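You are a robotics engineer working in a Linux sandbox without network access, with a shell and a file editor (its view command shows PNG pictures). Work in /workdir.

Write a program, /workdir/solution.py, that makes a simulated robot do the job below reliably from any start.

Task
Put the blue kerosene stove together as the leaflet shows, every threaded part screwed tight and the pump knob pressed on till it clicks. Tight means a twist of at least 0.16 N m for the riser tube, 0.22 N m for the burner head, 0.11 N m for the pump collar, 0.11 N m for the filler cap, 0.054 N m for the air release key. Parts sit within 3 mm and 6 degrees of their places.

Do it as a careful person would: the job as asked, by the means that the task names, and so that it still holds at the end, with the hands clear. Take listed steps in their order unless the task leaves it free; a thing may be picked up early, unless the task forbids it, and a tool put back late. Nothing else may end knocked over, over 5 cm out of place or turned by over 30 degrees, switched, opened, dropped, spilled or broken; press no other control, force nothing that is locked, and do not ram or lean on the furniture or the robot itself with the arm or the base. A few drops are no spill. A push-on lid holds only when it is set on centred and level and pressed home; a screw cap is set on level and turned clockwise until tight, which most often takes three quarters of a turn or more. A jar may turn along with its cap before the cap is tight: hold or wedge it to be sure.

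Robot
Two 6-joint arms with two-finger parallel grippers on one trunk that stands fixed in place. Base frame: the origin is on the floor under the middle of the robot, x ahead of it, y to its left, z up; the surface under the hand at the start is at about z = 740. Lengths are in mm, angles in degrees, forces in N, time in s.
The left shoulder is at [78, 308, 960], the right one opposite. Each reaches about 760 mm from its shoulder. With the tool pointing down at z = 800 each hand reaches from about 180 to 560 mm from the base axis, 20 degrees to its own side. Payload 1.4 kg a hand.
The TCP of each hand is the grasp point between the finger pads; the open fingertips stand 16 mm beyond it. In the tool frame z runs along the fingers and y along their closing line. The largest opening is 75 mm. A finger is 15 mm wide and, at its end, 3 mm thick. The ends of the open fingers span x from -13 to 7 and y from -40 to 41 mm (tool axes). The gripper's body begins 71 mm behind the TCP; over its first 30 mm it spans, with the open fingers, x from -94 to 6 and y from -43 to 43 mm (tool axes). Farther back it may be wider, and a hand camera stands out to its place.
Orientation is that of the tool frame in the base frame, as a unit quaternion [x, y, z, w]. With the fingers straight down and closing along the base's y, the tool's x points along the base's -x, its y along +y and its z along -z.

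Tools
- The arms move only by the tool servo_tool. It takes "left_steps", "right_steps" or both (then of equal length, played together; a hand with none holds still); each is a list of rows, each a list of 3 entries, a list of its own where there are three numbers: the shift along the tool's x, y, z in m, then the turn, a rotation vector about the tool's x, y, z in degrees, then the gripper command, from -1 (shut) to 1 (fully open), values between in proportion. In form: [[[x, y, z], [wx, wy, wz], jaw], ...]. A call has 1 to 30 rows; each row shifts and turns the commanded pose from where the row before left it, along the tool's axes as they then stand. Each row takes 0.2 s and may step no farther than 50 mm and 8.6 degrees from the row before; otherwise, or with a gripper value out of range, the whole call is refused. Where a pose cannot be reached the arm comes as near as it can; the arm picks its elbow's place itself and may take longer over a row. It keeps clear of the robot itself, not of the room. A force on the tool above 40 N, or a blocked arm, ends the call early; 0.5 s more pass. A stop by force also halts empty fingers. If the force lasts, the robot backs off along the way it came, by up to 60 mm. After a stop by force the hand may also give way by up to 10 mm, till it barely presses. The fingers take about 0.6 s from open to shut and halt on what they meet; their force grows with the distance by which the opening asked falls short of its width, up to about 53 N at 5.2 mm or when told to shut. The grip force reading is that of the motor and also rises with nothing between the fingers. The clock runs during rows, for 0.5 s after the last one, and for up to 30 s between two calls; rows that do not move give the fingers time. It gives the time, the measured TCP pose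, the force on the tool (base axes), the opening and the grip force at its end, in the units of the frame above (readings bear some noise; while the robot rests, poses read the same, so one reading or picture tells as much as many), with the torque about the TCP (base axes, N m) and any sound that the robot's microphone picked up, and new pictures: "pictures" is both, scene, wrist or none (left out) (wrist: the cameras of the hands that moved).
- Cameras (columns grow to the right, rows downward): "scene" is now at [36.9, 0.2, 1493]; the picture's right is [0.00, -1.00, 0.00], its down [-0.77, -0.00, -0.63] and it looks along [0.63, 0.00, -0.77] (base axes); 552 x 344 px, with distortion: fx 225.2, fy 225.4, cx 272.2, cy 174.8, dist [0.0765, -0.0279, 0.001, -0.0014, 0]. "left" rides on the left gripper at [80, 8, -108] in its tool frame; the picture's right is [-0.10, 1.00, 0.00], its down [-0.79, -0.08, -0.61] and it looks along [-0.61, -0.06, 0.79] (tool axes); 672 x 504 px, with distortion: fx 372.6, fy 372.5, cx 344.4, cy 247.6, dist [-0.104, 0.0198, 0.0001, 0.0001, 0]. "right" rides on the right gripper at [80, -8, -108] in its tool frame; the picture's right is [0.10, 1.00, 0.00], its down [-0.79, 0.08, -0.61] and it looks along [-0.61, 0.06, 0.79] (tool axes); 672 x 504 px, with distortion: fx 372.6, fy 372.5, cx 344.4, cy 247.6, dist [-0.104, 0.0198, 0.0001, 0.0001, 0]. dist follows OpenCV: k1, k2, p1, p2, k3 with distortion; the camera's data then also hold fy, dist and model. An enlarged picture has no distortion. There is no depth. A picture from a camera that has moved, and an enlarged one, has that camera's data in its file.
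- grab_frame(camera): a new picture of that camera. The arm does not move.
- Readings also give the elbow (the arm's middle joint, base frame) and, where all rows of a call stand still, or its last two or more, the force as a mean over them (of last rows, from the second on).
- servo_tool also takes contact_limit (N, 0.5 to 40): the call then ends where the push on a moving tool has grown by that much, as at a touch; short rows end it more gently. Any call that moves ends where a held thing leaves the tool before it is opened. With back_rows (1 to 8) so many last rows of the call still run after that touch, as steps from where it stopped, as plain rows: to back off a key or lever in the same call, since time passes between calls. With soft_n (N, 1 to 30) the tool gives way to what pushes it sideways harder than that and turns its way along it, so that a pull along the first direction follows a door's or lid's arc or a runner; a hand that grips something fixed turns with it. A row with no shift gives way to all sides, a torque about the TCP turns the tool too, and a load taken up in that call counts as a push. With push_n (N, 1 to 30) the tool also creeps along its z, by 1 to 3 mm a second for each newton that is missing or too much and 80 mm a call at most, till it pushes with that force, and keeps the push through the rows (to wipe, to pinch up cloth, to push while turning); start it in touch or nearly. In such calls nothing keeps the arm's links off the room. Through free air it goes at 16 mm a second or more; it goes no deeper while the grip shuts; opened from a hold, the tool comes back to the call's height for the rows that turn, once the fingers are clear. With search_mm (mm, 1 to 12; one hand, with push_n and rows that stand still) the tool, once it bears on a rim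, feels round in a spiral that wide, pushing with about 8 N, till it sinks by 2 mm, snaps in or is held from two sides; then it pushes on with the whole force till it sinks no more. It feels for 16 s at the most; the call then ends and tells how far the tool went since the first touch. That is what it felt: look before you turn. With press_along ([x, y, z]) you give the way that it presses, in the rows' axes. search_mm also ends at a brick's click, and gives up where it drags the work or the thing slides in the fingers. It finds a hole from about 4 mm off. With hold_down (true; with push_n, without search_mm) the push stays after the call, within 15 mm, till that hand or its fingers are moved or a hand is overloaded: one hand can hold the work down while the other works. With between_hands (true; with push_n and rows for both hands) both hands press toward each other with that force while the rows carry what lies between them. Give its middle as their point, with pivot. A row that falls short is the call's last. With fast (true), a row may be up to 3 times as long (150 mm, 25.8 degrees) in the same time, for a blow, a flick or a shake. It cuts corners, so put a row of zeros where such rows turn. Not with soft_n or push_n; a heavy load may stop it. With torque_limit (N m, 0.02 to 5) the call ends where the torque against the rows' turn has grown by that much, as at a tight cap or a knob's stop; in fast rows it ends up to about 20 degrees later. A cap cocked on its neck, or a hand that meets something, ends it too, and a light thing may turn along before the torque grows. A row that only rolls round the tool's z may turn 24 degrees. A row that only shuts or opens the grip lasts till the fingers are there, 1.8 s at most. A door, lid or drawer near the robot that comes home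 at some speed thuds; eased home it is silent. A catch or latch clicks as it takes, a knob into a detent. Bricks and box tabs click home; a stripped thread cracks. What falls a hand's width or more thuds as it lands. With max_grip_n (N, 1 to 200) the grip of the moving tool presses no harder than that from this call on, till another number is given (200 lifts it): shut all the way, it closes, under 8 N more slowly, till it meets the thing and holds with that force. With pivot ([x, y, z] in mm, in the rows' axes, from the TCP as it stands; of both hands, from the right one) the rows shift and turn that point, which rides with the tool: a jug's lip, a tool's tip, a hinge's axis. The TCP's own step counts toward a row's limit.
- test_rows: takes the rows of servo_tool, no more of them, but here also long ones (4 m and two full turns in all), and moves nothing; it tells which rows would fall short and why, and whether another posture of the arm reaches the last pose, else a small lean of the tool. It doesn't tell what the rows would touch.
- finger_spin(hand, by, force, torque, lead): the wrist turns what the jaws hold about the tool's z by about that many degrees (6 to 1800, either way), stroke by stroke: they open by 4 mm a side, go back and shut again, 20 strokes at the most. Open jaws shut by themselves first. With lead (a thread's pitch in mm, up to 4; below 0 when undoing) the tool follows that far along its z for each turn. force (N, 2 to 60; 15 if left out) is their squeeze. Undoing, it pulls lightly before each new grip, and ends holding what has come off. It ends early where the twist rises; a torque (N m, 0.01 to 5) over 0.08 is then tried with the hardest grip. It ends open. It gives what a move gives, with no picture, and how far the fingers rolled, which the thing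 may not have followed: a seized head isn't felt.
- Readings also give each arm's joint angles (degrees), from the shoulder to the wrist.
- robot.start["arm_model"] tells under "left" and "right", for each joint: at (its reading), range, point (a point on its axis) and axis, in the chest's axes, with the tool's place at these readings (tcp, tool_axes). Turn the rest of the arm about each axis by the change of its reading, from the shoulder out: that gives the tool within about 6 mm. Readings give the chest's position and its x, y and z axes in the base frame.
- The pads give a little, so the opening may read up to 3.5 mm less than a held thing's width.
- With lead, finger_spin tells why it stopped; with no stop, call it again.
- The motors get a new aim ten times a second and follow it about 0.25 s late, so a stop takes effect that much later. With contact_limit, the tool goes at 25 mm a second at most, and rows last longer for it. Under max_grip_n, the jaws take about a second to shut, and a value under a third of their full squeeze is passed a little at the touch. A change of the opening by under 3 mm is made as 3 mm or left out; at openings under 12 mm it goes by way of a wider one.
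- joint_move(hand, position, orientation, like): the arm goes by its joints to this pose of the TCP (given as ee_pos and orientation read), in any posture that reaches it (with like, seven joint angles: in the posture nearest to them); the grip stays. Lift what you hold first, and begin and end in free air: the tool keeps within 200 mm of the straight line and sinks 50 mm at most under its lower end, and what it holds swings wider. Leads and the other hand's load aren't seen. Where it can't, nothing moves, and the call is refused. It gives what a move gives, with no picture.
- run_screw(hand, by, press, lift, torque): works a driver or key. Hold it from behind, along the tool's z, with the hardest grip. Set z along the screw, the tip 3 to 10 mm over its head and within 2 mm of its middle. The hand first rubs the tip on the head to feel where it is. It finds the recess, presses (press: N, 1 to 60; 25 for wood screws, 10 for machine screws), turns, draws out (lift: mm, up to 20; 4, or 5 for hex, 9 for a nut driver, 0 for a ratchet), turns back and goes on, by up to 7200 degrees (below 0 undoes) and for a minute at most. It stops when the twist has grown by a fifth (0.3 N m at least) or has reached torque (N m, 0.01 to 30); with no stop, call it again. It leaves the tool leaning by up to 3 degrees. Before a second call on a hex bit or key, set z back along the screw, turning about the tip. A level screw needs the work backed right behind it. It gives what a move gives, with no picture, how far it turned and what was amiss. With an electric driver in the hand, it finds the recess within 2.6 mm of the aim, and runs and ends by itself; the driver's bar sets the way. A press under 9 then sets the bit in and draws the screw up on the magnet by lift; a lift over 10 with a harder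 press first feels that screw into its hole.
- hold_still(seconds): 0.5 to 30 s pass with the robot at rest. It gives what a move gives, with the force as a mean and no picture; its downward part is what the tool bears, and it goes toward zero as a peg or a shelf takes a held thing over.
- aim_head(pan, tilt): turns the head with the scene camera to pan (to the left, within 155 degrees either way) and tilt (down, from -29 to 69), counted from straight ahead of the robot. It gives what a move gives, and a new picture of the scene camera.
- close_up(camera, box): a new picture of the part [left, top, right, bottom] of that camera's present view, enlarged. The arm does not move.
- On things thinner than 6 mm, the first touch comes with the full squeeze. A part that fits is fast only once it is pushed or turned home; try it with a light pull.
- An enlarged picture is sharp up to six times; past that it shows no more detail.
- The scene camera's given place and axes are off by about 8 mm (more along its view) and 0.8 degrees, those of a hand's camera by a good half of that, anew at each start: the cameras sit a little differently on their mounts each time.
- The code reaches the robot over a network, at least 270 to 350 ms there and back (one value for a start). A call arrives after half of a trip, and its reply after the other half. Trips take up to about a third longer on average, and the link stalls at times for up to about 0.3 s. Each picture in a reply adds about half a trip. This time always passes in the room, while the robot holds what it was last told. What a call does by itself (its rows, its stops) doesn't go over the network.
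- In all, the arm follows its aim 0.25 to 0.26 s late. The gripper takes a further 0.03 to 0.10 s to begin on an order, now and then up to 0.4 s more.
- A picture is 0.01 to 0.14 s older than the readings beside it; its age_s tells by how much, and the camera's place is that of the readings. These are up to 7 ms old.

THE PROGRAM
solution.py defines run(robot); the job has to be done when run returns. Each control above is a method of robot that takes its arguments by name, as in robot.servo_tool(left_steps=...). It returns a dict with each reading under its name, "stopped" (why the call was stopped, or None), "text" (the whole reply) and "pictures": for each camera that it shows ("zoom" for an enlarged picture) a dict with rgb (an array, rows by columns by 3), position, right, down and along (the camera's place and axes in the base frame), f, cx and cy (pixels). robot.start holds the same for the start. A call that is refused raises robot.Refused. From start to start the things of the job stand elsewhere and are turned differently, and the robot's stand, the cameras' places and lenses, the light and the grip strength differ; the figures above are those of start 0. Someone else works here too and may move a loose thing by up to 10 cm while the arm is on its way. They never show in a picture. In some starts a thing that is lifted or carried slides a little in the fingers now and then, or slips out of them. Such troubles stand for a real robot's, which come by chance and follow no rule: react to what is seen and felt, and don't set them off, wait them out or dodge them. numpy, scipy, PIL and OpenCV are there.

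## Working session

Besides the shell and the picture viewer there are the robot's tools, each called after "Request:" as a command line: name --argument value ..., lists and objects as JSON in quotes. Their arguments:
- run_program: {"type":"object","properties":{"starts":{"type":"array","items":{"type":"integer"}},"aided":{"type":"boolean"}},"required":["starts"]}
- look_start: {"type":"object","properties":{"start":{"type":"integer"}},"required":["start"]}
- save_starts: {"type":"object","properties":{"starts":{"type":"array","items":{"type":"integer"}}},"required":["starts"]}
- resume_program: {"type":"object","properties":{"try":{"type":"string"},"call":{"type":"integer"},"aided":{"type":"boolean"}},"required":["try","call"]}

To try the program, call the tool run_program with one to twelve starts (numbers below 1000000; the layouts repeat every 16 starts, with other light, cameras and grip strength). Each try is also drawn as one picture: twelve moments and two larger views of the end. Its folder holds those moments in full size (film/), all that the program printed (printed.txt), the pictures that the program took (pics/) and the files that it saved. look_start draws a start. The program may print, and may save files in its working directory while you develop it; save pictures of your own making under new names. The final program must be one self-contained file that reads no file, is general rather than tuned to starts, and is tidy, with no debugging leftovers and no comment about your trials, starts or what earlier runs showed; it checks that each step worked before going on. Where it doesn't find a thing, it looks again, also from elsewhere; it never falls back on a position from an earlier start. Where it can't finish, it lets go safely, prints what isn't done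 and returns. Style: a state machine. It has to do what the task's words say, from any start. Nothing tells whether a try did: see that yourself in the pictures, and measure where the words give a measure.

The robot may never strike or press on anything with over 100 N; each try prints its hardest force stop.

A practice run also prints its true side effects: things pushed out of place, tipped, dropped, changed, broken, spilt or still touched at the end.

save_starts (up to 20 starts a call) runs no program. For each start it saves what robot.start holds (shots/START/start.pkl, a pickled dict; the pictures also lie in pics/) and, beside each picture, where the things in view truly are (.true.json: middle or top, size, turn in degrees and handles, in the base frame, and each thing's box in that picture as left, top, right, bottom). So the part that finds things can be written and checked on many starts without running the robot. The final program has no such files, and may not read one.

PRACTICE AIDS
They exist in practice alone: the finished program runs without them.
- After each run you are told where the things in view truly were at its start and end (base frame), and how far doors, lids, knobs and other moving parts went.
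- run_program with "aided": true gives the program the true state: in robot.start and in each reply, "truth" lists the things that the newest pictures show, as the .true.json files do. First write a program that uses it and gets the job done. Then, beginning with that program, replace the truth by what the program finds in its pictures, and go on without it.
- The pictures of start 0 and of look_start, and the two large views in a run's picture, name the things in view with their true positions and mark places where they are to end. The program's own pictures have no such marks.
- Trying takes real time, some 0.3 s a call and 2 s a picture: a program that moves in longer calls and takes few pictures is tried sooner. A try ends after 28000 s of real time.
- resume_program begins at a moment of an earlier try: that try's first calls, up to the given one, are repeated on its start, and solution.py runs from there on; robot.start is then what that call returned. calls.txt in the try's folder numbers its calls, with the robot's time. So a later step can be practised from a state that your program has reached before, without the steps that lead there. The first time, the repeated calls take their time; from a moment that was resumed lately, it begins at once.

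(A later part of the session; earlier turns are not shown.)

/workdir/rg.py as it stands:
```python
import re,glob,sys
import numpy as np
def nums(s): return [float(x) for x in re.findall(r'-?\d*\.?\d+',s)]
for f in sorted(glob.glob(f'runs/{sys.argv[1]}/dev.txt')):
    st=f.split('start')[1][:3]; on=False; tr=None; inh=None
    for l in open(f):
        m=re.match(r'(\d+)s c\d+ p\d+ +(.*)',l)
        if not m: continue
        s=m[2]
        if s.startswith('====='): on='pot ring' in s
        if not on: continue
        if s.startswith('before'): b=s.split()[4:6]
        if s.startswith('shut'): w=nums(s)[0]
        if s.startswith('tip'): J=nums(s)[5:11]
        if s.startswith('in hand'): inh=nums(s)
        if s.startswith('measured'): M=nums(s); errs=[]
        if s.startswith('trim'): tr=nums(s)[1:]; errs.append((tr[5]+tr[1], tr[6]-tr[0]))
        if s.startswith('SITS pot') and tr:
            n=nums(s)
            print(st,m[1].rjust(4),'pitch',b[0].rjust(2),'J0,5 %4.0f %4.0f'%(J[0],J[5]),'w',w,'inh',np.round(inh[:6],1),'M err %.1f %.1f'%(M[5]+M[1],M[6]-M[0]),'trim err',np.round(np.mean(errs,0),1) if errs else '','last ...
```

```bash
cd /workdir && python3 tw.py '029_*' | grep -v "^riser" | cut -c1-170; python3 rg.py '029_*' | cut -c1-200; cat fz0.txt | cut -c1-330; pgrep -fa fuzz
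```

```text
burner 527 true 1456 free 0.16..0.23 last 0.50 ssssssss.50/5 .69/4 .81/3
burner 533 true 1457 free 0.14..0.24 last 0.20 ssssssss.22/6 .35/6 .46/5 .65/3 .81/2
burner 539 true 1459 free 0.16..0.26 last 0.31 ssssssss.31/6 .48/5 .77/4 .73/4 .88/2
burner 541 true 1458 free 0.24..0.32 last 0.30 ssssssss.35/11 .43/5 .40/6 .70/3 .88/3
burner 542 true 1453 free 0.32..0.42 last 0.39 ssssssss.48/6 .50/5 .65/5 .76/5 .81/3
burner 543 true 1459 free 0.18..0.25 last 0.24 ssssssss.27/7 .48/5 .55/4 .73/3 .86/3
burner 544 true 1458 free 0.28..0.30 last 0.48 ssssssss.50/5 .63/4 .80/4 .87/3
burner 545 true 1454 free 0.21..0.28 last 0.21 ssssssss.23/5 .15/6 .25/5 .25/6 .27/6 .16/6 .18/6 .29/4 .47/4 .63/3 .71/3 .78/1 .85/1
burner 546 true 1460 free 0.17..0.24 last 0.26 ssssssss.19/7 .32/6 .36/5 .59/4 .68/4 .75/3 .86/2
burner 547 true 1457 free 0.16..0.29 last 0.37 ssssssss.36/6 .57/5 .70/4 .81/3
burner 548 true 1455 free 0.20..0.30 last 0.27 ssssssss.22/6 .22/7 .33/5 .50/5 .65/4 .73/3 .87/1
burner 549 true 1462 free 0.21..0.33 last 0.28 ssssssss.16/7 .37/6 .52/4 .66/4 .72/4 .85/2
filler 527 true 1080 free 0.11..0.17 last 0.30 ssssss.28/7 .33/5 .42/5 .61/4 .55/0 .51/0 .75/0
filler 533 true 1080 free 0.08..0.20 last 0.30 ssssss.17/7 .19/6 .41/3 .43/0 .47/0 .63/0 .88/0
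filler 539 true 1080 free 0.16..0.25 last 0.32 ssssss.31/7 .31/7 .56/4 .78/0 .90/0
filler 541 true 1081 free 0.27..0.30 last 0.41 ssssss.38/5 .38/6 .46/6 .83/1
filler 542 true  118 free 0.61..0.00 last 0.61 s.54/5 .49/6 .54/6 .48/6 .57/6
filler 543 true 1081 free 0.17..0.28 last 0.34 ssssss.29/7 .35/5 .39/6 .62/3 .82/0
filler 544 true 1080 free 0.24..0.31 last 0.36 ssssss.30/6 .39/6 .81/1
filler 545 true 1080 free 0.19..0.24 last 0.28 ssssss.24/6 .27/6 .34/5 .59/4 .77/0 .83/0
filler 546 true 1080 free 0.06..0.14 last 0.26 ssssss.28/6 .21/7 .25/5 .64/3 .81/0
filler 547 true 1081 free 0.19..0.22 last 0.36 ssssss.29/6 .29/6 .48/4 .68/0 .43/0 .40/0 .64/0 .85/0
filler 548 true 1079 free 0.16..0.27 last 0.39 ssssss.38/7 .32/6 .40/5 1.07/0
filler 549 true 1081 free 0.11..0.17 last 0.30 ssssss.26/7 .29/6 .75/3 1.04/0
pump c 527 true 1079 free 0.13..0.17 last 0.25 ssssss.26/6 .20/6 .41/3 .17/0 .49/0 .80/0 .75/0 .70/0 .57/0
pump c 533 true 1079 free 0.03..0.05 last 0.20 ssssss.15/5 .23/6 .19/0 .34/0 .62/0 .65/0 .70/0 .58/0 .59/0
pump c 539 true 1081 free 0.12..0.21 last 0.31 ssssss.36/6 .39/6 .41/5 .65/2 .41/0 .60/0 .85/0
pump c 541 true 1080 free 0.27..0.35 last 0.44 ssssss.47/5 .57/5 .70/4 .63/0 .43/0
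pump c 542 true   94 free 0.63..0.00 last 0.63 s.80/6
pump c 543 true 1081 free 0.18..0.22 last 0.21 ssssss.22/6 .32/5 .37/6 .42/5 .53/4 .52/0 .37/0 .63/0 .68/0 .76/0
pump c 544 true 1080 free 0.16..0.24 last 0.33 ssssss.44/6 .44/5 .60/4 .57/0 .38/0 .74/0 1.00/0
pump c 545 true 1081 free 0.14..0.25 last 0.31 ssssss.26/7 .32/6 .38/5 .66/1 .45/0 .64/0 .90/0
pump c 546 true 1081 free 0.10..0.20 last 0.24 ssssss.20/7 .18/6 .29/6 .27/5 .43/0 .26/0 .54/0 .76/0 .87/0
pump c 547 true 1080 free 0.14..0.22 last 0.38 ssssss.39/6 .62/4 .97/0
pump c 548 true 1080 free 0.15..0.21 last 0.38 ssssss.51/6 .47/5 .71/4 .57/0 .43/0
pump c 549 true 1079 free 0.11..0.17 last 0.38 ssssss.27/7 .52/2 .43/0 .47/0 .78/0 .90/0
527  954 pitch  0 J0,5  -54   34 w 24.6 inh [ 3.3 -1.3 -1.5 -0.1 -0.4 -1. ] M err 0.6 -0.3 trim err [ 1.  -0.4] last (tank) -0.8 0.0 T [0.12, -0.24] chk [-0.48, -0.52] T [0.12, -0.24]
533 1068 pitch 35 J0,5  -44   28 w 22.7 inh [-0.7  0.1  0.3 -0.1 -1.4  0. ] M err -0.5 -0.9 trim err [-0.3 -0.6] last (tank) -0.2 -0.6 T [0.06, -1.2] chk [-1.4, -0.84] T [-1.1, -2.0]
539  946 pitch 35 J0,5  -43   39 w 22.8 inh [-1.3 -0.1  0.8  0.4 -2.3 -0. ] M err -0.1 -0.9 trim err [-0.4 -0.6] last (tank) -0.2 0.3 T [-0.76, -0.59] chk [-0.81, 0.66] T [-0.73, 0.41]
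541  944 pitch 10 J0,5  -54   32 w 22.3 inh [ 0.5 -0.3  3.8  1.  -0.4 -0.2] M err 0.2 0.4 trim err [0.7 0.8] last (tank) -1.1 -0.1 T [-0.76, 0.62] chk [-1.2, 0.37] T [-0.76, 0.62]
542 1103 pitch  0 J0,5  -53   34 w 22.6 inh [ 2.4  0.1 -1.7 -0.3 -0.2 -0.1] M err 1.0 -1.4 trim err [ 1.1 -1.5] last (tank) -0.5 -0.2 T [0.13, -1.4] chk [-0.72, -0.65] T [0.13, -1.4]
543  934 pitch  0 J0,5  -55   33 w 22.5 inh [ 1.8 -0.2  0.   0.2 -0.2 -0. ] M err 0.4 0.0 trim err [0.8 0.6] last (tank) -0.5 0.1 T [0.19, 0.75] chk [-0.63, 0.23] T [0.12, -0.24]
544  951 pitch 28 J0,5  -34   55 w 22.6 inh [-1.4  0.5  0.1  0.1 -3.   0.3] M err -0.3 -0.2 trim err [-0.8  0.6] last (tank) -0.2 -0.3 T [-0.72, 0.8] chk [-1.2, 1.4] T [-1.7, 0.78]
545 1260 pitch 28 J0,5  -45   40 w 22.6 inh [-0.9 -0.1 -0.8 -0.8 -2.2 -1.1] M err -0.3 0.8 trim err [-1.   0.8] last (tank) -0.4 -0.1 T [-0.76, 0.62] chk [-1.4, 1.1] T [-1.7, 1.7]
546 1012 pitch 20 J0,5  -51   40 w 22.4 inh [ 4.8 -1.2 10.1  2.6 -0.7 -1.5] M err -0.3 -0.8 trim err [-0.3 -1.2] last (tank) -0.1 -0.1 T [-0.69, -1.2] chk [-1.2, -0.73] T [-0.69, -1.2]
547  956 pitch 28 J0,5  -34   50 w 22.4 inh [-2.1 -0.2  1.2  0.5 -1.5 -0.1] M err -0.4 0.0 trim err [0.7 0.6] last (tank) -0.2 -0.5 T [0.18, -0.44] chk [0.05, -1.1] T [0.18, -0.44]
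548  856 pitch 28 J0,5  -37   48 w 22.6 inh [-5.9 -0.2 -1.3  1.1 -2.8  0.8] M err -0.5 -0.4 trim err [-0.7  0.1] last (tank) -0.6 0.2 T [-1.7, 1.0] chk [-1.3, 0.38] T [-1.7, 0.0]
549  978 pitch 35 J0,5  -41   40 w 22.8 inh [-1.  -0.   0.8 -0.2 -1.4  0. ] M err -1.0 -1.2 trim err [-0.2 -1.5] last (tank) -0.3 -0.1 T [-0.74, -1.8] chk [-2.4, -1.0] T [-1.7, -1.8]
549 1030 pitch 35 J0,5  -54   34 w 22.5 inh [ 0.9 -0.1 -0.5  0.   0.1 -0.4] M err 0.5 -0.8 trim err [ 1.9 -0.2] last (tank) -0.2 -0.3 T [1.3, -0.83] chk [0.09, 0.33] T [0.28, -0.81]
1004 OK  1180 s cpu 117 [] {}  
1005 OK  1323 s cpu 150 [('moved', 53, 'priming cup', [320.0, -212.0]), ('moved', 55, 'priming cup', [369.0, -255.0]), ('slip', 62, 'riser tube', 90), ('slip', 219, 'filler cap', 0), ('slip', 242, 'filler cap', 101)] {'the riser tube has slipped in the fingers': 1, 'the filler cap has slipped in the fingers': 2}  
1006 OK  1253 s cpu 122 [('slip', 46, 'priming cup', 0), ('moved', 204, 'filler cap', [480.0, 437.0]), ('slip', 344, 'priming cup', 0), ('slip', 704, 'leg', 'rack'), ('slip', 720, 'leg', 'rack')] {'the priming cup has slipped in the fingers': 2, 'the leg has slipped in the fingers': 2}  
1007 BAD 1145 s cpu 133 [('slip', 203, 'filler cap', 154), ('moved', 306, 'filler cap', [391.0, -483.0]), ('slip', 573, 'inner burner cap', 0), ('slip', 1098, 'pump plunger', 93)] {'the filler cap has slipped in the fingers': 1, 'the inner burner cap has slipped in the fingers': 1, 'the pump plunger has slipped in the fingers': 
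1008 OK  1226 s cpu 125 [('moved', 143, 'outer burner cap', [696.0, -257.0]), ('slip', 202, 'air release key', 63), ('slip', 689, 'pot ring', 0), ('moved', 873, 'air release key', [520.0, -312.0])] {'the pot ring has slipped in the fingers': 1, 'the air release key is not where it was': 1, 'the air release key is not where it se
1009 BAD 1922 s cpu 408 [('slip', 601, 'leg', 'rack'), ('slip', 662, 'leg', 'rack'), ('slip', 724, 'leg', 90)] {'the leg has slipped in the fingers': 3, 'the leg is not where it was': 8} Not done: leg, pot ring, filler cap, air release key, pump p 
1010 OK  1116 s cpu 95 [] {}  
1011 OK  1214 s cpu 107 [('moved', 1038, 'pump collar', [511.0, -379.0]), ('moved', 1167, 'pump knob', [473.0, -489.0])] {'the pump collar is not where it was': 1}  
1012 OK  1563 s cpu 236 [('slip', 145, 'inner burner cap', 90), ('slip', 382, 'priming cup', 180), ('slip', 473, 'burner head', 0), ('slip', 742, 'leg', 0), ('moved', 1037, 'filler cap', [475.0, -4.0]), ('moved', 1041, 'filler cap', [526.0, -51.0])] {'the priming cup has slipped in the fingers': 1, 'the burner head has slipped i
1013 OK  1164 s cpu 106 [('moved', 300, 'priming cup', [406.0, -267.0])] {'the priming cup is not where it was': 1}  
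1014 OK  1268 s cpu 118 [('slip', 222, 'pump knob', 180), ('slip', 284, 'pump knob', 0), ('slip', 632, 'leg', 'rack')] {'the pump knob has slipped in the fingers': 2, 'the leg has slipped in the fingers': 1}  
1015 OK  1147 s cpu 105 [('moved', 968, 'pump collar', [583.0, -208.0])] {}  
1016 BAD 1241 s cpu 120 [('slip', 1038, 'air release key', 63), ('slip', 1199, 'pump plunger', 93)] {'the air release key does not go in': 1, 'the fingers stand at 0.0 mm instead of 4.2': 1, 'the pump plunger has slipped in the fingers': 1, 'the pump plunger is out of reach': 8} Not done: pump plunger, pump collar, pump knob 
1017 OK  1130 s cpu 115 [] {}  
1018 BAD 712 s cpu 91 [('slip', 142, 'filler cap', 101)] {'the filler cap has slipped in the fingers': 1, 'the filler cap is out of reach': 9} Not done: filler cap, air release key, pump plunger, pump co 
1019 OK  1215 s cpu 118 [('moved', 61, 'riser tube', [400.0, -63.0])] {}  
1020 OK  1141 s cpu 115 [] {}  
1021 OK  1290 s cpu 124 [('slip', 330, 'priming cup', 180)] {'the priming cup has slipped in the fingers': 1}  
1022 OK  1139 s cpu 112 [] {}  
1023 OK  1131 s cpu 112 [('moved', 203, 'riser tube', [412.0, -201.0])] {}  
1024 OK  1125 s cpu 109 [] {}  
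1025 OK  1166 s cpu 111 [('moved', 399, 'inner burner cap', [580.0, -141.0]), ('slip', 1080, 'pump knob', 45)] {'the pump knob has slipped in the fingers': 1}  
1026 OK  1155 s cpu 108 [('moved', 492, 'outer burner cap', [459.0, -329.0])] {}  
1027 OK  1475 s cpu 138 [('slip', 158, 'filler cap', 101), ('moved', 258, 'pump knob', [663.0, -390.0]), ('slip', 287, 'riser tube', 90), ('slip', 880, 'pot ring', 0), ('slip', 1216, 'pump collar', 180)] {'the filler cap has slipped in the fingers': 1, 'the riser tube has slipped in the fingers': 1, 'the pot ring has slipped in 
1028 OK  1171 s cpu 98 [] {}  
1029 OK  1196 s cpu 104 [('moved', 62, 'riser tube', [483.0, -152.0]), ('moved', 167, 'outer burner cap', [641.0, -174.0])] {}  
1030 OK  1160 s cpu 97 [('moved', 300, 'priming cup', [493.0, -307.0])] {}  
```

```bash
cd /workdir && cut -c1-200 runs/029_start542/dev.txt | sed -n '/===== pump collar/,/===== pump knob/p' | grep -v "wrist \[\|  land "
```

```text
1486s c704 p112 ===== pump collar 140MB
1495s c707 p113 adopt ((collar 0 .96 4) (p knob 0 .85 2))
1495s c707 p113 sight pump collar 6.0 [.79 -.06 -.55 .02 .06 .03] .93 70
1495s c707 p113 before right pump collar 0 5.8 [-.87 -3.9 .00 .00 .00 .00]
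1500s c710 p113 place_at ([-6.3 1.3 -8.9] [-.77 .69 -2.0])
1502s c711 p113 shut 30.3 [-.18 .76 -1.2] (T [388.3 125.4] .00 15.0 29.0 0)
1504s c712 p113 STATE insert
1504s c712 p113 tip 6 0 [-.86 -.51 .00] [30.4 22.0 99.8 48.6 2.0 10.5] (-120 90)
1508s c715 p115 in hand [-.17 .29 .28 .06 -.91 .01] .83 .72 172
1508s c715 p115 in hand [-11.3 .38 11.3 .47 -15.2 .36] .50 .40 221
1508s c715 p115 in hand [.11 .28 .17 .35 1.9 -.06] .76 .66 160
1508s c715 p115 in hand [-.15 .29 .24 .08 -.90 .01] .83 .72 170
1508s c715 p115 in hand [-.21 .29 .32 .07 -.94 .02] .82 .72 173
1508s c715 p115 in hand [-.16 .29 .25 .07 -.91 .03] .83 .72 171
1508s c715 p115 in hand [-.17 .27 .52 .01 1.7 -.17] .79 .66 172
1508s c715 p115 sight tank 5 [2.2 .59 .92 .11 -.42 -.08] .88 475
1508s c715 p115 measured [-8.7 -4.7 62.8] 7.3 30.3 (T [169.5 20.7] 172.0 192.0 60.0 7)
1508s c715 p115 try 0
1523s c722 p115  landed [-7.1 -4.3 37.5] 8.6 30.3 (T [168.7 23.8] 147.0 168.0 59.0 8)
1524s c723 p115   shove 1.0 5.7 -.57 -.43 (T [166.9 28.9] 146.0 168.0 59.0 9)
1526s c724 p115   shove 2.0 12.9 -.33 -.40 (T [164.3 35.0] 146.0 168.0 59.0 11)
1528s c725 p115   shove 3.1 19.6 -1.3 -.16 (T [160.5 40.2] 145.0 169.0 59.0 12)
1530s c726 p115  settled [.99 -.43 29.0] 10.9 30.3 (T [166.1 31.9] 138.0 160.0 59.0 10)
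1533s c727 p115  upright [-4.8 -5.9 16.9] .28 30.3 (T [171.8 26.6] 129.0 145.0 60.0 1)
1533s c727 p115  VERDICT pump collar True truly False
1534s c728 p115  lower 23 0 [-.47 -1.6 23.9] .69 30.3 (T [171.8 26.6] 135.0 150.0 60.0 0)
1534s c730 p117 in hand [-.09 .21 .46 -.51 1.6 -.02] .82 .56 137
1534s c730 p117 in hand [-1.8 .26 2.2 -.21 -.06 -.24] .76 .56 157
1534s c730 p117 in hand [.27 .33 -.01 -1.1 1.7 .14] .83 .57 136
1534s c730 p117 in hand [.12 .28 .18 -.80 1.7 .06] .81 .57 135
1534s c730 p117 in hand [-.32 .15 .77 -.25 1.5 -.08] .82 .55 137
1534s c730 p117 in hand [.20 .30 -.14 -.36 -.54 .02] .81 .63 144
1534s c730 p117 in hand [-.40 .13 .84 .00 1.5 -.12] .83 .56 139
1534s c730 p117 sight tank 5 [-.43 .00 .59 -.11 -.12 -.06] .88 414
1534s c730 p117 measured [-4.1 -7.5 24.1] .49 30.3 (T [171.8 26.6] 135.0 151.0 60.0 0)
1534s c730 p117 try 0
1550s c738 p117  landed [-5.1 -2.8 10.3] 7.7 30.3 (T [166.7 24.9] 120.0 140.0 60.0 7)
1552s c739 p117   shove 1.0 4.2 -.36 -1.3 (T [165.9 27.9] 119.0 139.0 59.0 8)
1553s c740 p117   shove 2.0 6.0 -.48 -1.4 (T [165.0 30.0] 118.0 139.0 59.0 8)
1555s c741 p117   shove 3.1 6.3 -.60 -1.4 (T [165.0 30.0] 118.0 139.0 59.0 8)
1557s c742 p117  settled [-.81 -1.0 7.6] 8.6 30.3 (T [165.9 28.9] 117.0 138.0 59.0 8)
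1560s c743 p117  upright [-1.1 .08 8.2] 1.9 30.3 (T [165.0 30.0] 121.0 137.0 59.0 2)
1563s c744 p117  wobbled [-1.9 -1.3 8.5] 1.2 30.3 (T [166.9 28.9] 122.0 137.0 59.0 1)
1563s c744 p117  VERDICT pump collar False truly False
1563s c744 p117 try 1
1580s c754 p117  landed [-5.8 -2.9 9.1] 6.9 30.3 (T [167.7 23.8] 119.0 139.0 59.0 7)
1582s c755 p117   shove 1.0 .60 -.40 -.01 (T [167.7 24.8] 119.0 139.0 59.0 7)
1584s c756 p117   shove 2.0 2.2 -.20 -.20 (T [166.8 25.9] 119.0 139.0 59.0 7)
1586s c757 p117   shove 3.1 7.2 -.09 -2.1 (T [165.0 30.0] 117.0 137.0 59.0 8)
1588s c758 p117  settled [-.27 -.51 6.0] 8.0 30.3 (T [165.0 30.0] 116.0 136.0 59.0 8)
1590s c759 p117  upright [-.26 .90 1.3] 1.8 30.3 (T [164.0 29.0] 114.0 129.0 59.0 0)
1590s c759 p117  VERDICT pump collar True truly True
1590s c759 p117 STATE screw
1593s c760 p117  stroke 90 h 1.3 tw 0.63 lag [0. 0. 0.] [.08 -1.1 2.4] .23 30.3 (T [164.0 29.0] 114.0 129.0 -29.0 0)
1600s c762 p117  twist 0.80 at 96 [-.15 -4.5 -.99] .57 30.3 (T [164.0 29.0] 114.0 129.0 -35.0 0)
1600s c762 p117 STATE release
1605s c765 p117 STATE check
1605s c767 p119 sight tank 5 [.37 -.85 -.90 -.43 -.83 -.06] .80 860
1605s c767 p119 SITS pump collar 2 [.40 .50 2.6 -1.7 1.2 -2.3] .92 202 (T [164.0 29.0] 114.0 129.0 -34.0 0)
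1605s c767 p119 STATE tick_off
1605s c767 p119 STATE fetch
1605s c767 p119 ===== pump knob 140MB
```

```bash
cd /workdir && pgrep -fa fuzz; cat fz0.txt | tail -50; wc -l src/*.py; cat src/k_fitting.py
```

```text
1004 OK  1180 s cpu 117 [] {}  
1005 OK  1323 s cpu 150 [('moved', 53, 'priming cup', [320.0, -212.0]), ('moved', 55, 'priming cup', [369.0, -255.0]), ('slip', 62, 'riser tube', 90), ('slip', 219, 'filler cap', 0), ('slip', 242, 'filler cap', 101)] {'the riser tube has slipped in the fingers': 1, 'the filler cap has slipped in the fingers': 2}  
1006 OK  1253 s cpu 122 [('slip', 46, 'priming cup', 0), ('moved', 204, 'filler cap', [480.0, 437.0]), ('slip', 344, 'priming cup', 0), ('slip', 704, 'leg', 'rack'), ('slip', 720, 'leg', 'rack')] {'the priming cup has slipped in the fingers': 2, 'the leg has slipped in the fingers': 2}  
1007 BAD 1145 s cpu 133 [('slip', 203, 'filler cap', 154), ('moved', 306, 'filler cap', [391.0, -483.0]), ('slip', 573, 'inner burner cap', 0), ('slip', 1098, 'pump plunger', 93)] {'the filler cap has slipped in the fingers': 1, 'the inner burner cap has slipped in the fingers': 1, 'the pump plunger has slipped in the fingers': 1, 'the fingers have missed the pump plunger': 1, 'the pump plunger is out of reach': 7} Not done: pump plunger, pump collar, pump knob 
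1008 OK  1226 s cpu 125 [('moved', 143, 'outer burner cap', [696.0, -257.0]), ('slip', 202, 'air release key', 63), ('slip', 689, 'pot ring', 0), ('moved', 873, 'air release key', [520.0, -312.0])] {'the pot ring has slipped in the fingers': 1, 'the air release key is not where it was': 1, 'the air release key is not where it seemed to be': 1}  
1009 BAD 1922 s cpu 408 [('slip', 601, 'leg', 'rack'), ('slip', 662, 'leg', 'rack'), ('slip', 724, 'leg', 90)] {'the leg has slipped in the fingers': 3, 'the leg is not where it was': 8} Not done: leg, pot ring, filler cap, air release key, pump p 
1010 OK  1116 s cpu 95 [] {}  
1011 OK  1214 s cpu 107 [('moved', 1038, 'pump collar', [511.0, -379.0]), ('moved', 1167, 'pump knob', [473.0, -489.0])] {'the pump collar is not where it was': 1}  
1012 OK  1563 s cpu 236 [('slip', 145, 'inner burner cap', 90), ('slip', 382, 'priming cup', 180), ('slip', 473, 'burner head', 0), ('slip', 742, 'leg', 0), ('moved', 1037, 'filler cap', [475.0, -4.0]), ('moved', 1041, 'filler cap', [526.0, -51.0])] {'the priming cup has slipped in the fingers': 1, 'the burner head has slipped in the fingers': 1, 'the leg has slipped in the fingers': 1, 'the fingers have missed the leg': 1, 'the leg is not where it was': 4, 'the leg is not where it seemed to be': 1}  
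1013 OK  1164 s cpu 106 [('moved', 300, 'priming cup', [406.0, -267.0])] {'the priming cup is not where it was': 1}  
1014 OK  1268 s cpu 118 [('slip', 222, 'pump knob', 180), ('slip', 284, 'pump knob', 0), ('slip', 632, 'leg', 'rack')] {'the pump knob has slipped in the fingers': 2, 'the leg has slipped in the fingers': 1}  
1015 OK  1147 s cpu 105 [('moved', 968, 'pump collar', [583.0, -208.0])] {}  
1016 BAD 1241 s cpu 120 [('slip', 1038, 'air release key', 63), ('slip', 1199, 'pump plunger', 93)] {'the air release key does not go in': 1, 'the fingers stand at 0.0 mm instead of 4.2': 1, 'the pump plunger has slipped in the fingers': 1, 'the pump plunger is out of reach': 8} Not done: pump plunger, pump collar, pump knob 
1017 OK  1130 s cpu 115 [] {}  
1018 BAD 712 s cpu 91 [('slip', 142, 'filler cap', 101)] {'the filler cap has slipped in the fingers': 1, 'the filler cap is out of reach': 9} Not done: filler cap, air release key, pump plunger, pump co 
1019 OK  1215 s cpu 118 [('moved', 61, 'riser tube', [400.0, -63.0])] {}  
1020 OK  1141 s cpu 115 [] {}  
1021 OK  1290 s cpu 124 [('slip', 330, 'priming cup', 180)] {'the priming cup has slipped in the fingers': 1}  
1022 OK  1139 s cpu 112 [] {}  
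1023 OK  1131 s cpu 112 [('moved', 203, 'riser tube', [412.0, -201.0])] {}  
1024 OK  1125 s cpu 109 [] {}  
1025 OK  1166 s cpu 111 [('moved', 399, 'inner burner cap', [580.0, -141.0]), ('slip', 1080, 'pump knob', 45)] {'the pump knob has slipped in the fingers': 1}  
1026 OK  1155 s cpu 108 [('moved', 492, 'outer burner cap', [459.0, -329.0])] {}  
1027 OK  1475 s cpu 138 [('slip', 158, 'filler cap', 101), ('moved', 258, 'pump knob', [663.0, -390.0]), ('slip', 287, 'riser tube', 90), ('slip', 880, 'pot ring', 0), ('slip', 1216, 'pump collar', 180)] {'the filler cap has slipped in the fingers': 1, 'the riser tube has slipped in the fingers': 1, 'the pot ring has slipped in the fingers': 1, 'the pump collar has slipped in the fingers': 1}  
1028 OK  1171 s cpu 98 [] {}  
1029 OK  1196 s cpu 104 [('moved', 62, 'riser tube', [483.0, -152.0]), ('moved', 167, 'outer burner cap', [641.0, -174.0])] {}  
1030 OK  1160 s cpu 97 [('moved', 300, 'priming cup', [493.0, -307.0])] {}  
    98 src/a_geom.py
   326 src/b_vision.py
   260 src/c_models.py
   147 src/c_search.py
    58 src/d_chain.py
   184 src/e_arm.py
    51 src/f_belief.py
   226 src/g_bench.py
   251 src/h_hand.py
   319 src/i_plans.py
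   193 src/j_skills.py
   415 src/k_fitting.py
   413 src/l_job.py
  2941 total
from j_skills import *


# ---------------------------------------------------------------------------
# Fitting a held part to the stove
# ---------------------------------------------------------------------------

SEARCH_PATTERN = [(0, 0), (0, 1.3), (0, -1.3), (0, 0), (-1.2, 2.4), (-1.2, -2.4), (1.2, 0)]
SIGHT_BIAS = 1.1
THREAD_PITCH, THREAD_LENGTH = 1.0, 3.5
SPARE_TURNS = 1100
# Twists at the wrist (N m): the most that a free part and the arm's friction take in long and in short strokes,
# and what proves a part tight at once.
STROKE_TWIST, STEP_TWIST, SURE_TWIST = 0.5, 0.4, 0.8
COLLAR_DEPTH, ROD_PLAY = 12.0, 9.0
ROLL_STIFFNESS = STIFFNESS[5] / 1000


class Fitting:
    """The work of one hand on one part at its seat; goal is where the part has to go, as last measured.

    A part is set down tipped and a little short of its mate, so that its low edge dips in; a shove then takes it
    to where that edge catches, and there it is stood upright.
    """

    def __init__(self, grasp, seat, engaged=None, turned=0.0):
        self.hand, self.part, self.width, self.seat = grasp.hand, grasp.thing, grasp.width, seat
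        self.bench, self.name = self.hand.bench, seat.kind.name
        self.grip = self.taken = self.part.local
        options = (seatings(self.hand, self.part, seat, self.grip, self.width, slack) for slack in (1, -1, -3))
        goals = next(filter(None, options), None)
        if not goals:
            raise Trouble(f'the seat of the {self.name} is out of reach')
        self.goal = goals[len(goals) // 2 if seat.threaded else 0]
        step = seat.kind.period or 15
        span = min(15 * (len(goals) - 1), 210) // step * step
        first = -15 * (len(goals) // 2 - (len(goals) - 1 - span // 15) // 2)
        if engaged is not None:
            first += wrap(yaw_of(engaged) - yaw_of(self.goal))
            self.goal = flat_pose(engaged[:3, 3], yaw_of(engaged))
        self.sweep, self.lag = (first, first + span), 0 * UP
        self.turned, self.reached = turned, 0.0
        self.secure = not seat.threaded and seat.kind is not KNOB
        self.choose_tip()

    def choose_tip(self):
        """Settle which edge of the part is the low one, and by how much it is tipped."""
        hand, seat = self.hand, self.seat
        inward = heading(hand.base - self.goal[:3, 3])
        if seat.kind is LEG:
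            inward -= wrap(inward - yaw_of(self.goal) - 45, 90)
        posts, outline = self.bench.posts([self.part]), hand.outline(self.width)
        for self.tip, side in ((seat.tip, 0), (seat.tip, 180), (0.6 * seat.tip, 0), (0.6 * seat.tip, 180), (0, 0)):
            self.low = toward(inward + side)
            tools = [self.tool(seat.entry + height, tip=self.tip) for height in (-4, 0, HOVER)]
            if all(hand.reaches(tool, 1) for tool in tools) and hand.gap(tools[1], outline, posts) > 4:
                break
        self.way = self.low if seat.peg else -self.low
        DEV.say('tip', self.tip, side, self.low, hand.joints_for(tools[1]), self.sweep)  # dev

    def tool(self, height, turned=0.0, aside=0 * UP, tip=0.0):
        """The tool's pose with the part at a height above its seat."""
        frame = shifted(self.goal @ flat_pose(height * UP, -turned), aside)
        return nudged(frame, np.r_[0, 0, 0, tip * np.cross(UP, self.low)]) @ inverse(self.grip)

    @property
    def foot(self):
        return apply(self.hand.frame, self.grip[:3, 3])

    @property
    def offset(self):
        """Where the part's foot is, counted from its seat."""
        return self.foot - self.goal[:3, 3]

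    @property
    def astray(self):
        return norm(self.offset[:2]) > (5 if self.seat.threaded and self.offset[2] < self.seat.entry else 6.5)

    @property
    def over_seat(self):
        """Whether the part, let go where it is, may well come to rest on its mate."""
        offset = self.part.place - self.goal[:3, 3]
        return norm(offset[:2]) < 30 and (self.seat.kind is not PLUNGER or offset[2] < self.seat.entry - 4)

    @property
    def angle(self):
        """How far the hand has turned clockwise from the goal."""
        middle = sum(self.sweep) / 2
        return middle + wrap(yaw_of(self.goal) - yaw_of(self.hand.frame @ self.grip) - middle)

    @property
    def twist(self):
        return (self.hand.order - self.hand.joints)[5] * ROLL_STIFFNESS

    def note(self, word):  # dev
        DEV.say(word, self.offset, lean_of(self.hand.frame @ self.grip), self.hand.width, DEV.truth(self.name, self.seat.local[:2, 3]))  # dev

    def hover_pose(self, height, tip):
        """Pegs wait beside their holes, against whose darkness their ends would not show."""
        across = unit(np.cross(UP, self.tool(height)[:3, 0]))
        places = [self.tool(height + HOVER, aside=side * 20 * self.seat.peg * across, tip=tip) for side in (1, -1, 0)]
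        outline, posts = self.hand.outline(self.width, self.part.kind, self.grip), self.bench.posts([self.part])
        return next((tool for tool in places if self.hand.reaches(tool) and self.hand.gap(tool, outline, posts) > 9),
                    places[-1])

    def rising(self, height):
        """The tool's pose straight above where it is, with the part no lower than height."""
        return shifted(self.hand.frame, max(height - self.offset[2], 0) * UP)

    def measure(self):
        """Find the part and the tank in the same pictures."""
        hand, tank = self.hand, self.bench.tank
        check_hold(hand, self.width)
        wide, near = hand.look(), hand.look(self.part.place + 5 * UP, 1.8 if self.part.kind.large else 2.2)
        if not hand.inspect([wide, near], self.taken):
            raise Trouble(f'the {self.name} does not show in the fingers')
        self.grip, yaw = self.part.local, yaw_of(self.goal) - yaw_of(tank.frame)
        seat = hand.locate_tank([wide, near]) @ flat_pose(self.seat.local[:3, 3], yaw)
        sight = unit((self.foot - apply(hand.frame @ inverse(wide.tool), wide.eye)) * (1, 1, 0))
        self.goal = shifted(seat, SIGHT_BIAS * (self.part.kind is not RING) * sight)
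        self.note('measured')  # dev

    def lift_for(self, joints, height):
        """The shoulder's turn that lifts the part by height."""
        return math.degrees(height / -joint_twists(self.hand.base, joints, self.foot)[0][1, 2])

    def poise(self, height, aside, tip):
        """Aim the part from above, so that the shoulder alone can set it down; returns the joints for that."""
        hand, target = self.hand, self.goal[:3, 3] + aside + height * UP
        joints, lifted = hand.joints_for(self.tool(height, 0, aside, tip)), self.rising(height + 10)
        above = joints - SHOULDER_ONLY * self.lift_for(joints, 10)
        hand.follow(hand.line(lifted, 6) + hand.line(hand.tool_for(above), 8, 3, lifted)[:-1] + [above])
        for tolerance in (0.12, 0.17, 0.22, 0.3):
            above = hand.fine_joints(self.grip[:3, 3], target)
            above[1] = above[1] - self.lift_for(above, 9) if self.offset[2] < height + 4.5 else hand.joints[1]
            hand.point_wrist(above)
            joints = hand.fine_joints(self.grip[:3, 3], target)
            DEV.say('  wrist', (joints - hand.joints)[3:5], self.offset[2] - height)  # dev
            if norm((joints - hand.joints) * WRIST_ONLY) < tolerance and self.offset[2] > height + 2:
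                break
        return joints

    def shove(self, way_to_go):
        """Urge the part along its way, harder and harder, till it catches; False if it slides on instead."""
        hand, start, wag = self.hand, self.offset, 0.2 * self.seat.push * np.cross(UP, self.way)
        rest, gone = hand.order - hand.way * hand.friction * WRIST_ONLY, 0.0
        for share in (0.4, 0.8, 1.25, 1.75, 2.3):
            force = share * self.seat.push
            if force > 4.5 or share > 2 and gone > way_to_go or force > 4 and gone > way_to_go + 2:
                break
            hand.urge(rest, [force * self.way + side * wag for side in (1, -1, 1, -1, 0)], self.grip[:3, 3])
            moved, before = self.offset - start, gone
            gone = moved @ self.way
            DEV.say('  shove', force, moved @ self.way, moved @ np.cross(UP, self.way), moved[2], DEV.truth(self.name, self.seat.local[:2, 3]))  # dev
            if moved[2] < -2.5 or gone > way_to_go + 8 or before > way_to_go and gone < before + 1.3:
                break
        return gone < way_to_go + 8

    def settle(self):
        """Take the shove off, and wag the part under a firm downward push so that it centres itself."""
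        hand, foot, wag = self.hand, self.grip[:3, 3], 0.4 * self.seat.push * np.cross(UP, self.way)
        rest = hand.joints + hand.sag + hand.friction * SHOULDER_ONLY + hand.load_for(hand.joints, -1.6 * self.seat.push * UP, foot)
        hand.urge(rest, [share * wag for share in (0, 1, -1, 0.6, -0.6, 0.3, 0)], foot)
        hand.way = 1.0 * SHOULDER_ONLY
        self.note(' settled')  # dev

    def work_down(self, upright, twists, bias=0 * UP):
        """Take the part through poses about an upright one, bearing down on it all the while, and let it sink."""
        frames = [nudged(upright, twist) for twist in twists] + [shifted(upright, -depth * UP) for depth in (0, 2, 4)]
        path = [self.hand.joints_for(frame @ inverse(self.grip), self.hand.play) for frame in frames]
        self.hand.bear(path, bias - 1.4 * self.seat.push * UP, self.grip[:3, 3])

    def stand_upright(self, foot):
        upright = flat_pose(foot, yaw_of(self.goal))
        twist = twist_between(upright, self.hand.frame @ self.grip)
        shares = np.linspace(1, 0, int(max(norm(twist[:3]) / 2.5, norm(twist[3:]) / 1.7)) + 2)[1:-1]
        self.work_down(upright, [share * twist for share in shares], 0.15 * self.seat.push * self.way)
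        self.note(' upright')  # dev

    def wobble(self):
        leans = [np.r_[0, 0, 0, 2.2 * toward(angle)] for angle in range(0, 450, 45)]
        self.work_down(flat_pose(self.foot, yaw_of(self.goal)), leans)
        self.note(' wobbled')  # dev

    def try_entry(self, height, aside, tip):
        """One try at getting the part into its mate; True if it has gone in.

        Above the entry the mate is the plunger's rod, which goes along with a shove and has to be brought back.
        A leg that lands early is pressed down too hard to be shoved.
        """
        seat, on_rod = self.seat, height > self.seat.entry
        self.hand.land(self.poise(height, aside - seat.run_up * bool(tip) * self.way, tip), seat.landing, self.grip[:3, 3])
        self.note(' landed')  # dev
        landed = self.offset[2]
        if seat.kind is LEG and landed > height + 0.5:
            self.goal = shifted(self.goal, min(landed - height + 2.5, 6) * UP)
            return False
        if landed > height - (5.5 if tip else 2.5):
            if not tip or not self.shove(seat.run_up + ROD_PLAY * on_rod):
                return False
            self.settle()
        if seat.threaded and not on_rod:
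            thread = seat.turns / 360 * THREAD_PITCH
            deepest, inside = thread - 6.5, max(landed - max(0.45 * (height - thread), 2.6), 0.3 * height + 0.7 * thread - 1.2)
        else:
            deepest, inside = -10, height - min(0.55 * height, 7.5 if height > 20 else 5.5)
        self.stand_upright(self.foot - on_rod * self.offset * (1, 1, 0))
        if self.offset[2] > inside and not self.astray:
            self.wobble()
        entered = deepest < self.offset[2] < inside and (norm(self.offset[:2]) < ROD_PLAY + 2 if on_rod else not self.astray)
        DEV.hook('verdict', self, entered)  # dev
        return entered and (seat.kind is not KNOB or self.press_home())

    def enter(self, height, tip):
        """Find the way in at the height where the part meets its mate."""
        for count, (along, across) in enumerate(SEARCH_PATTERN):
            if count == 3:
                self.hand.go(self.rising(height + 12), step=6)
                self.hand.go(self.hover_pose(height + 12 * (height > self.seat.entry), tip), step=10)
                self.measure()
            check_hold(self.hand, self.width)
            DEV.say('try', count)  # dev
            if self.try_entry(height, along * self.way + across * np.cross(UP, self.way), tip):
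                self.goal = shifted(self.goal, self.offset * (1, 1, 0))
                return
        self.hand.go(self.rising(self.seat.clear + HOVER), step=8)
        raise Trouble(f'the {self.name} does not go in')

    def slide_down(self, end, enough, force):
        """Lower the part along its mate; it has to get below enough."""
        start = self.offset[2]
        for height in np.linspace(start, end, int(max(start - end, 0) / 14) + 2)[1:]:
            self.hand.press(self.hand.line(self.tool(height), 3.5, 2), force)
            self.note(f' lower {height:.0f} {force}')  # dev
            if self.offset[2] > max(height + 3, enough - 2):
                self.wobble()
            if self.offset[2] > height + 6:
                break
        if self.offset[2] > enough or norm(self.offset[:2]) > (11 if self.seat.kind in LONG_KINDS else 6.5):
            self.hand.go(self.rising(self.seat.clear + HOVER), step=8)
            raise Trouble(f'the {self.name} does not slide down')

    def centre(self, height, tolerance):
        """Hold the part over its seat at a height, by small moves of the shoulder and the wrist."""
        hand = self.hand
        for _ in range(4):
            level = abs(height - self.offset[2]) < 2
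            if level and norm(self.offset[:2]) < tolerance:
                break
            joints = hand.fine_joints(self.grip[:3, 3], self.goal[:3, 3] + (self.offset[2] if level else height) * UP)
            joints[1] = hand.joints[1] if level else joints[1]
            hand.point_wrist(joints)
            self.note(f' trim {height}')  # dev

    def lay_ring(self):
        """Lower the ring between the legs' tips. Nothing centres it there, so it is measured again on the way."""
        self.hand.go(self.tool(16), step=6)
        self.centre(14, 2.0)
        self.measure()
        self.centre(9, 1.2)
        self.centre(4, 0.6)

    def insert(self):
        """Bring the part from the air into its mate: to its seat, or to the start of its thread."""
        seat = self.seat
        self.hand.travel(self.hover_pose(seat.clear, self.tip))
        self.measure()
        DEV.hook('trials', self)  # dev
        if seat.kind is RING:
            return self.lay_ring()
        if seat.kind is COLLAR:
            self.enter(seat.clear - COLLAR_DEPTH, self.tip)
            self.slide_down(seat.entry + 12, seat.entry + 18, 0)
            self.measure()
        self.enter(seat.entry, self.tip)
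        if not seat.threaded and seat.kind is not KNOB:
            self.slide_down(0, seat.drop, 1.5)

    def press_home(self):
        """Press down, harder and harder, till the part snaps in."""
        hand = self.hand
        joints, rest, hand.sounds = hand.joints, hand.order, ''
        for force in range(6, 43, 6):
            going = hand.send(hand.rows([rest + hand.load_for(joints, (less - force) * UP) for less in (4.5, 3, 1.5, 0)]))
            self.note(f' press {force:.0f} {hand.reply[hand.side + "_wrist_force"]}')  # dev
            self.secure = 'snap' in hand.sounds or 'click' in hand.sounds
            if self.secure or not going or norm(self.offset[:2]) > 7 + 0.2 * force:
                break
        hand.send(hand.rows(np.linspace(hand.order, hand.joints + hand.sag, 6)[1:]))
        self.note(' eased')  # dev
        return self.secure

    def arc(self, height, start, end, lag=0 * UP):
        """Joints for a turn about the part, slowing down at its end so that the arm does not swing past."""
        steps = np.r_[0, np.ones(int(abs(end - start) / 21)), 0.6, 0.3, 0.1]
        angles = start + (end - start) * np.cumsum(steps) / steps.sum()
        return [self.hand.joints_for(self.tool(height, angle) @ pose(-lag)) for angle in angles]

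    @property
    def forced_apart(self):
        """Whether the fingers stand wider than the flats that they held."""
        return self.hand.width > self.width + 1.2

    def regrip(self, height, squeeze):
        """Open the hand, take it back as far as its sweep and the part's flats allow, and shut it."""
        hand, step = self.hand, self.part.kind.period or 1
        self.reached -= max((self.reached - self.sweep[0] + 1) // step, 0) * step
        back = hand.orders(self.arc(height, self.angle, self.reached, self.lag)[1:])
        rows = hand.rows([hand.joints + hand.sag]) + hand.rows([hand.order], min(2 * self.part.kind.radius + 16, OPEN))
        rows += hand.rows(back + back[-1:], fast=True) + hand.rows([hand.order], 0)
        if not hand.send(rows, fast=True, max_grip_n=squeeze) or hand.width < max(self.width - 4.5, 2):
            raise Trouble(f'the fingers have lost the {self.name}')

    def count_turn(self, start, least):
        self.turned += max(self.reached - start, least)
        self.hand_over(self.hand.frame @ self.grip)

    def stroke(self, height, most):
        """Turn the part on with a light grip, a new one if the sweep is used up; False if the arm was stopped."""
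        hand = self.hand
        again = self.reached > max(self.sweep[1] - 20, self.sweep[0] + self.part.kind.period - 1)
        if again:
            self.regrip(height, self.seat.squeeze)
        if self.forced_apart and self.part.kind is KEY:
            raise Trouble(f'the fingers sit askew on the {self.name}')
        start, self.reached = self.reached, min(self.sweep[1], self.reached + most)
        forth = self.arc(height, start, self.reached)
        orders = [order + hand.load_for(order, -UP) for order in hand.orders(forth[1:], forth[0])]
        going = hand.send(hand.rows(orders, fast=True), fast=True, max_grip_n=self.seat.squeeze)
        self.reached = self.reached if going else self.angle
        self.count_turn(start, 10)
        self.note(f' stroke {self.turned:.0f} h {height:.1f} tw {self.twist:.2f} lag {self.lag.round(1)}')  # dev
        if going and again and self.twist < STROKE_TWIST and not self.forced_apart:
            miss = twist_between(np.eye(4), inverse(self.tool(height, self.reached)) @ hand.frame)[:3]
            self.lag = np.clip(self.lag + 0.6 * miss * (1, 0, 1), -5, 5)
        return going

    def stands_twist(self, height):
        """Turn the part on in short steps with the hardest grip; True once it stands far more twist than it needs."""
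        hand, resisted = self.hand, 0
        self.regrip(height, 200)
        for count in range(30):
            start, late = self.angle, self.turned - self.seat.turns
            goal = self.tool(height, start + (7 if late < 80 else 14))
            going = hand.send(hand.rows(hand.orders([hand.joints_for(goal)]) * 2))
            self.reached = self.angle
            self.count_turn(start, 3)
            self.note(f' twist {self.twist:.2f} at {self.turned:.0f}')  # dev
            resisted = max(resisted + (1 if self.twist > STEP_TWIST else -1), 0)
            if going and (self.twist > SURE_TWIST or resisted >= 5):
                return True
            if not going or self.reached > self.sweep[1] - 14 + 24 * bool(resisted) or count and late < -40 and not resisted:
                break
        return False

    def screw(self):
        """Turn the part down its thread, in long strokes till it is nearly home and then in short ones.

        The key's wing forces the fingers apart once it is tight; they must not slide past its corners.
        """
        def sunk():
            return min(self.turned / 360 * THREAD_PITCH, THREAD_LENGTH)
        top, free = self.offset[2] + sunk(), not self.turned
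        self.hand_over(self.part.frame)
        while not self.secure:
            left = self.seat.turns - 10 - self.turned
            if left < -SPARE_TURNS:
                raise Trouble(f'the {self.name} does not get tight')
            if self.seat.kind is KEY:
                self.secure = self.stroke(top - sunk(), 62) and self.forced_apart and left < 200
            elif free and left > 15:
                free = self.stroke(top - sunk(), left) and self.twist < STROKE_TWIST and not self.forced_apart
            else:
                self.secure, free = self.stands_twist(top - sunk()), True

    def hand_over(self, frame):
        """Count the part as a piece of the stove, in its seat and turned like frame."""
        tank = self.bench.tank
        self.part.local, self.part.carrier = flat_pose(self.seat.local[:3, 3], yaw_of(frame) - yaw_of(tank.frame)), tank

    def release(self):
        hand, part = self.hand, self.part
        self.hand_over(part.frame)
        room = 9 if part.kind is INNER_CAP else 14
        hand.let_go(max(self.width, 2 * part.kind.radius * self.seat.threaded) + room)
        withdraw(hand, 45)
        hand.send(hand.rows([hand.order] * 2, OPEN), max_grip_n=200)


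def stove_views(hand, part):
    """A wide and a close view of a part on the stove, placed in the tank's frame by the tank that they show."""
    views = [hand.look(), hand.look(part.middle, 1.5 if part.kind.large else 2.2)]
    tank = hand.bench.sight_tank(views)
    for view in views if tank else ():
        view.frame = inverse(tank.frame) @ view.frame
        view.gripper = [(shapes, inverse(tank.frame) @ frame) for shapes, frame in view.gripper]
    return views if tank else []


def seen_on_stove(bench, part, views):
    """The part's pose in the tank's frame as these views show it, or None."""
    if not views:
        return None
    kind, fits = part.kind, []
    others = [(shapes, inverse(bench.tank.frame) @ frame) for shapes, frame in bench.bodies([part])]
    yaws = {RISER: (20, -20), KEY: (30, -30, 60, -60, 90)}.get(kind, ())
    lean = 0.7 if kind is LEG else 2
    for height, yaw in [(0, 0)] + [(0, yaw) for yaw in yaws] + [(8, 0)]:
        guess = part.local @ flat_pose(height * UP, yaw)
        fits.append(fit_body(views, kind.shapes, guess, [1, 1, 3, lean, lean, 12], 6, 0, others))
        DEV.say('SITS', kind.name, len(views), twist_between(part.local, fits[-1].frame), fits[-1].support, fits[-1].count, DEV.truth(kind.name, part.local[:2, 3]))  # dev
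        if fits[-1].support > 0.75:
            break
    fit = max(fits, key=lambda fit: fit.support + 0.1 * (fit is fits[0]))
    return fit.frame if fit.support > 0.55 else None
```

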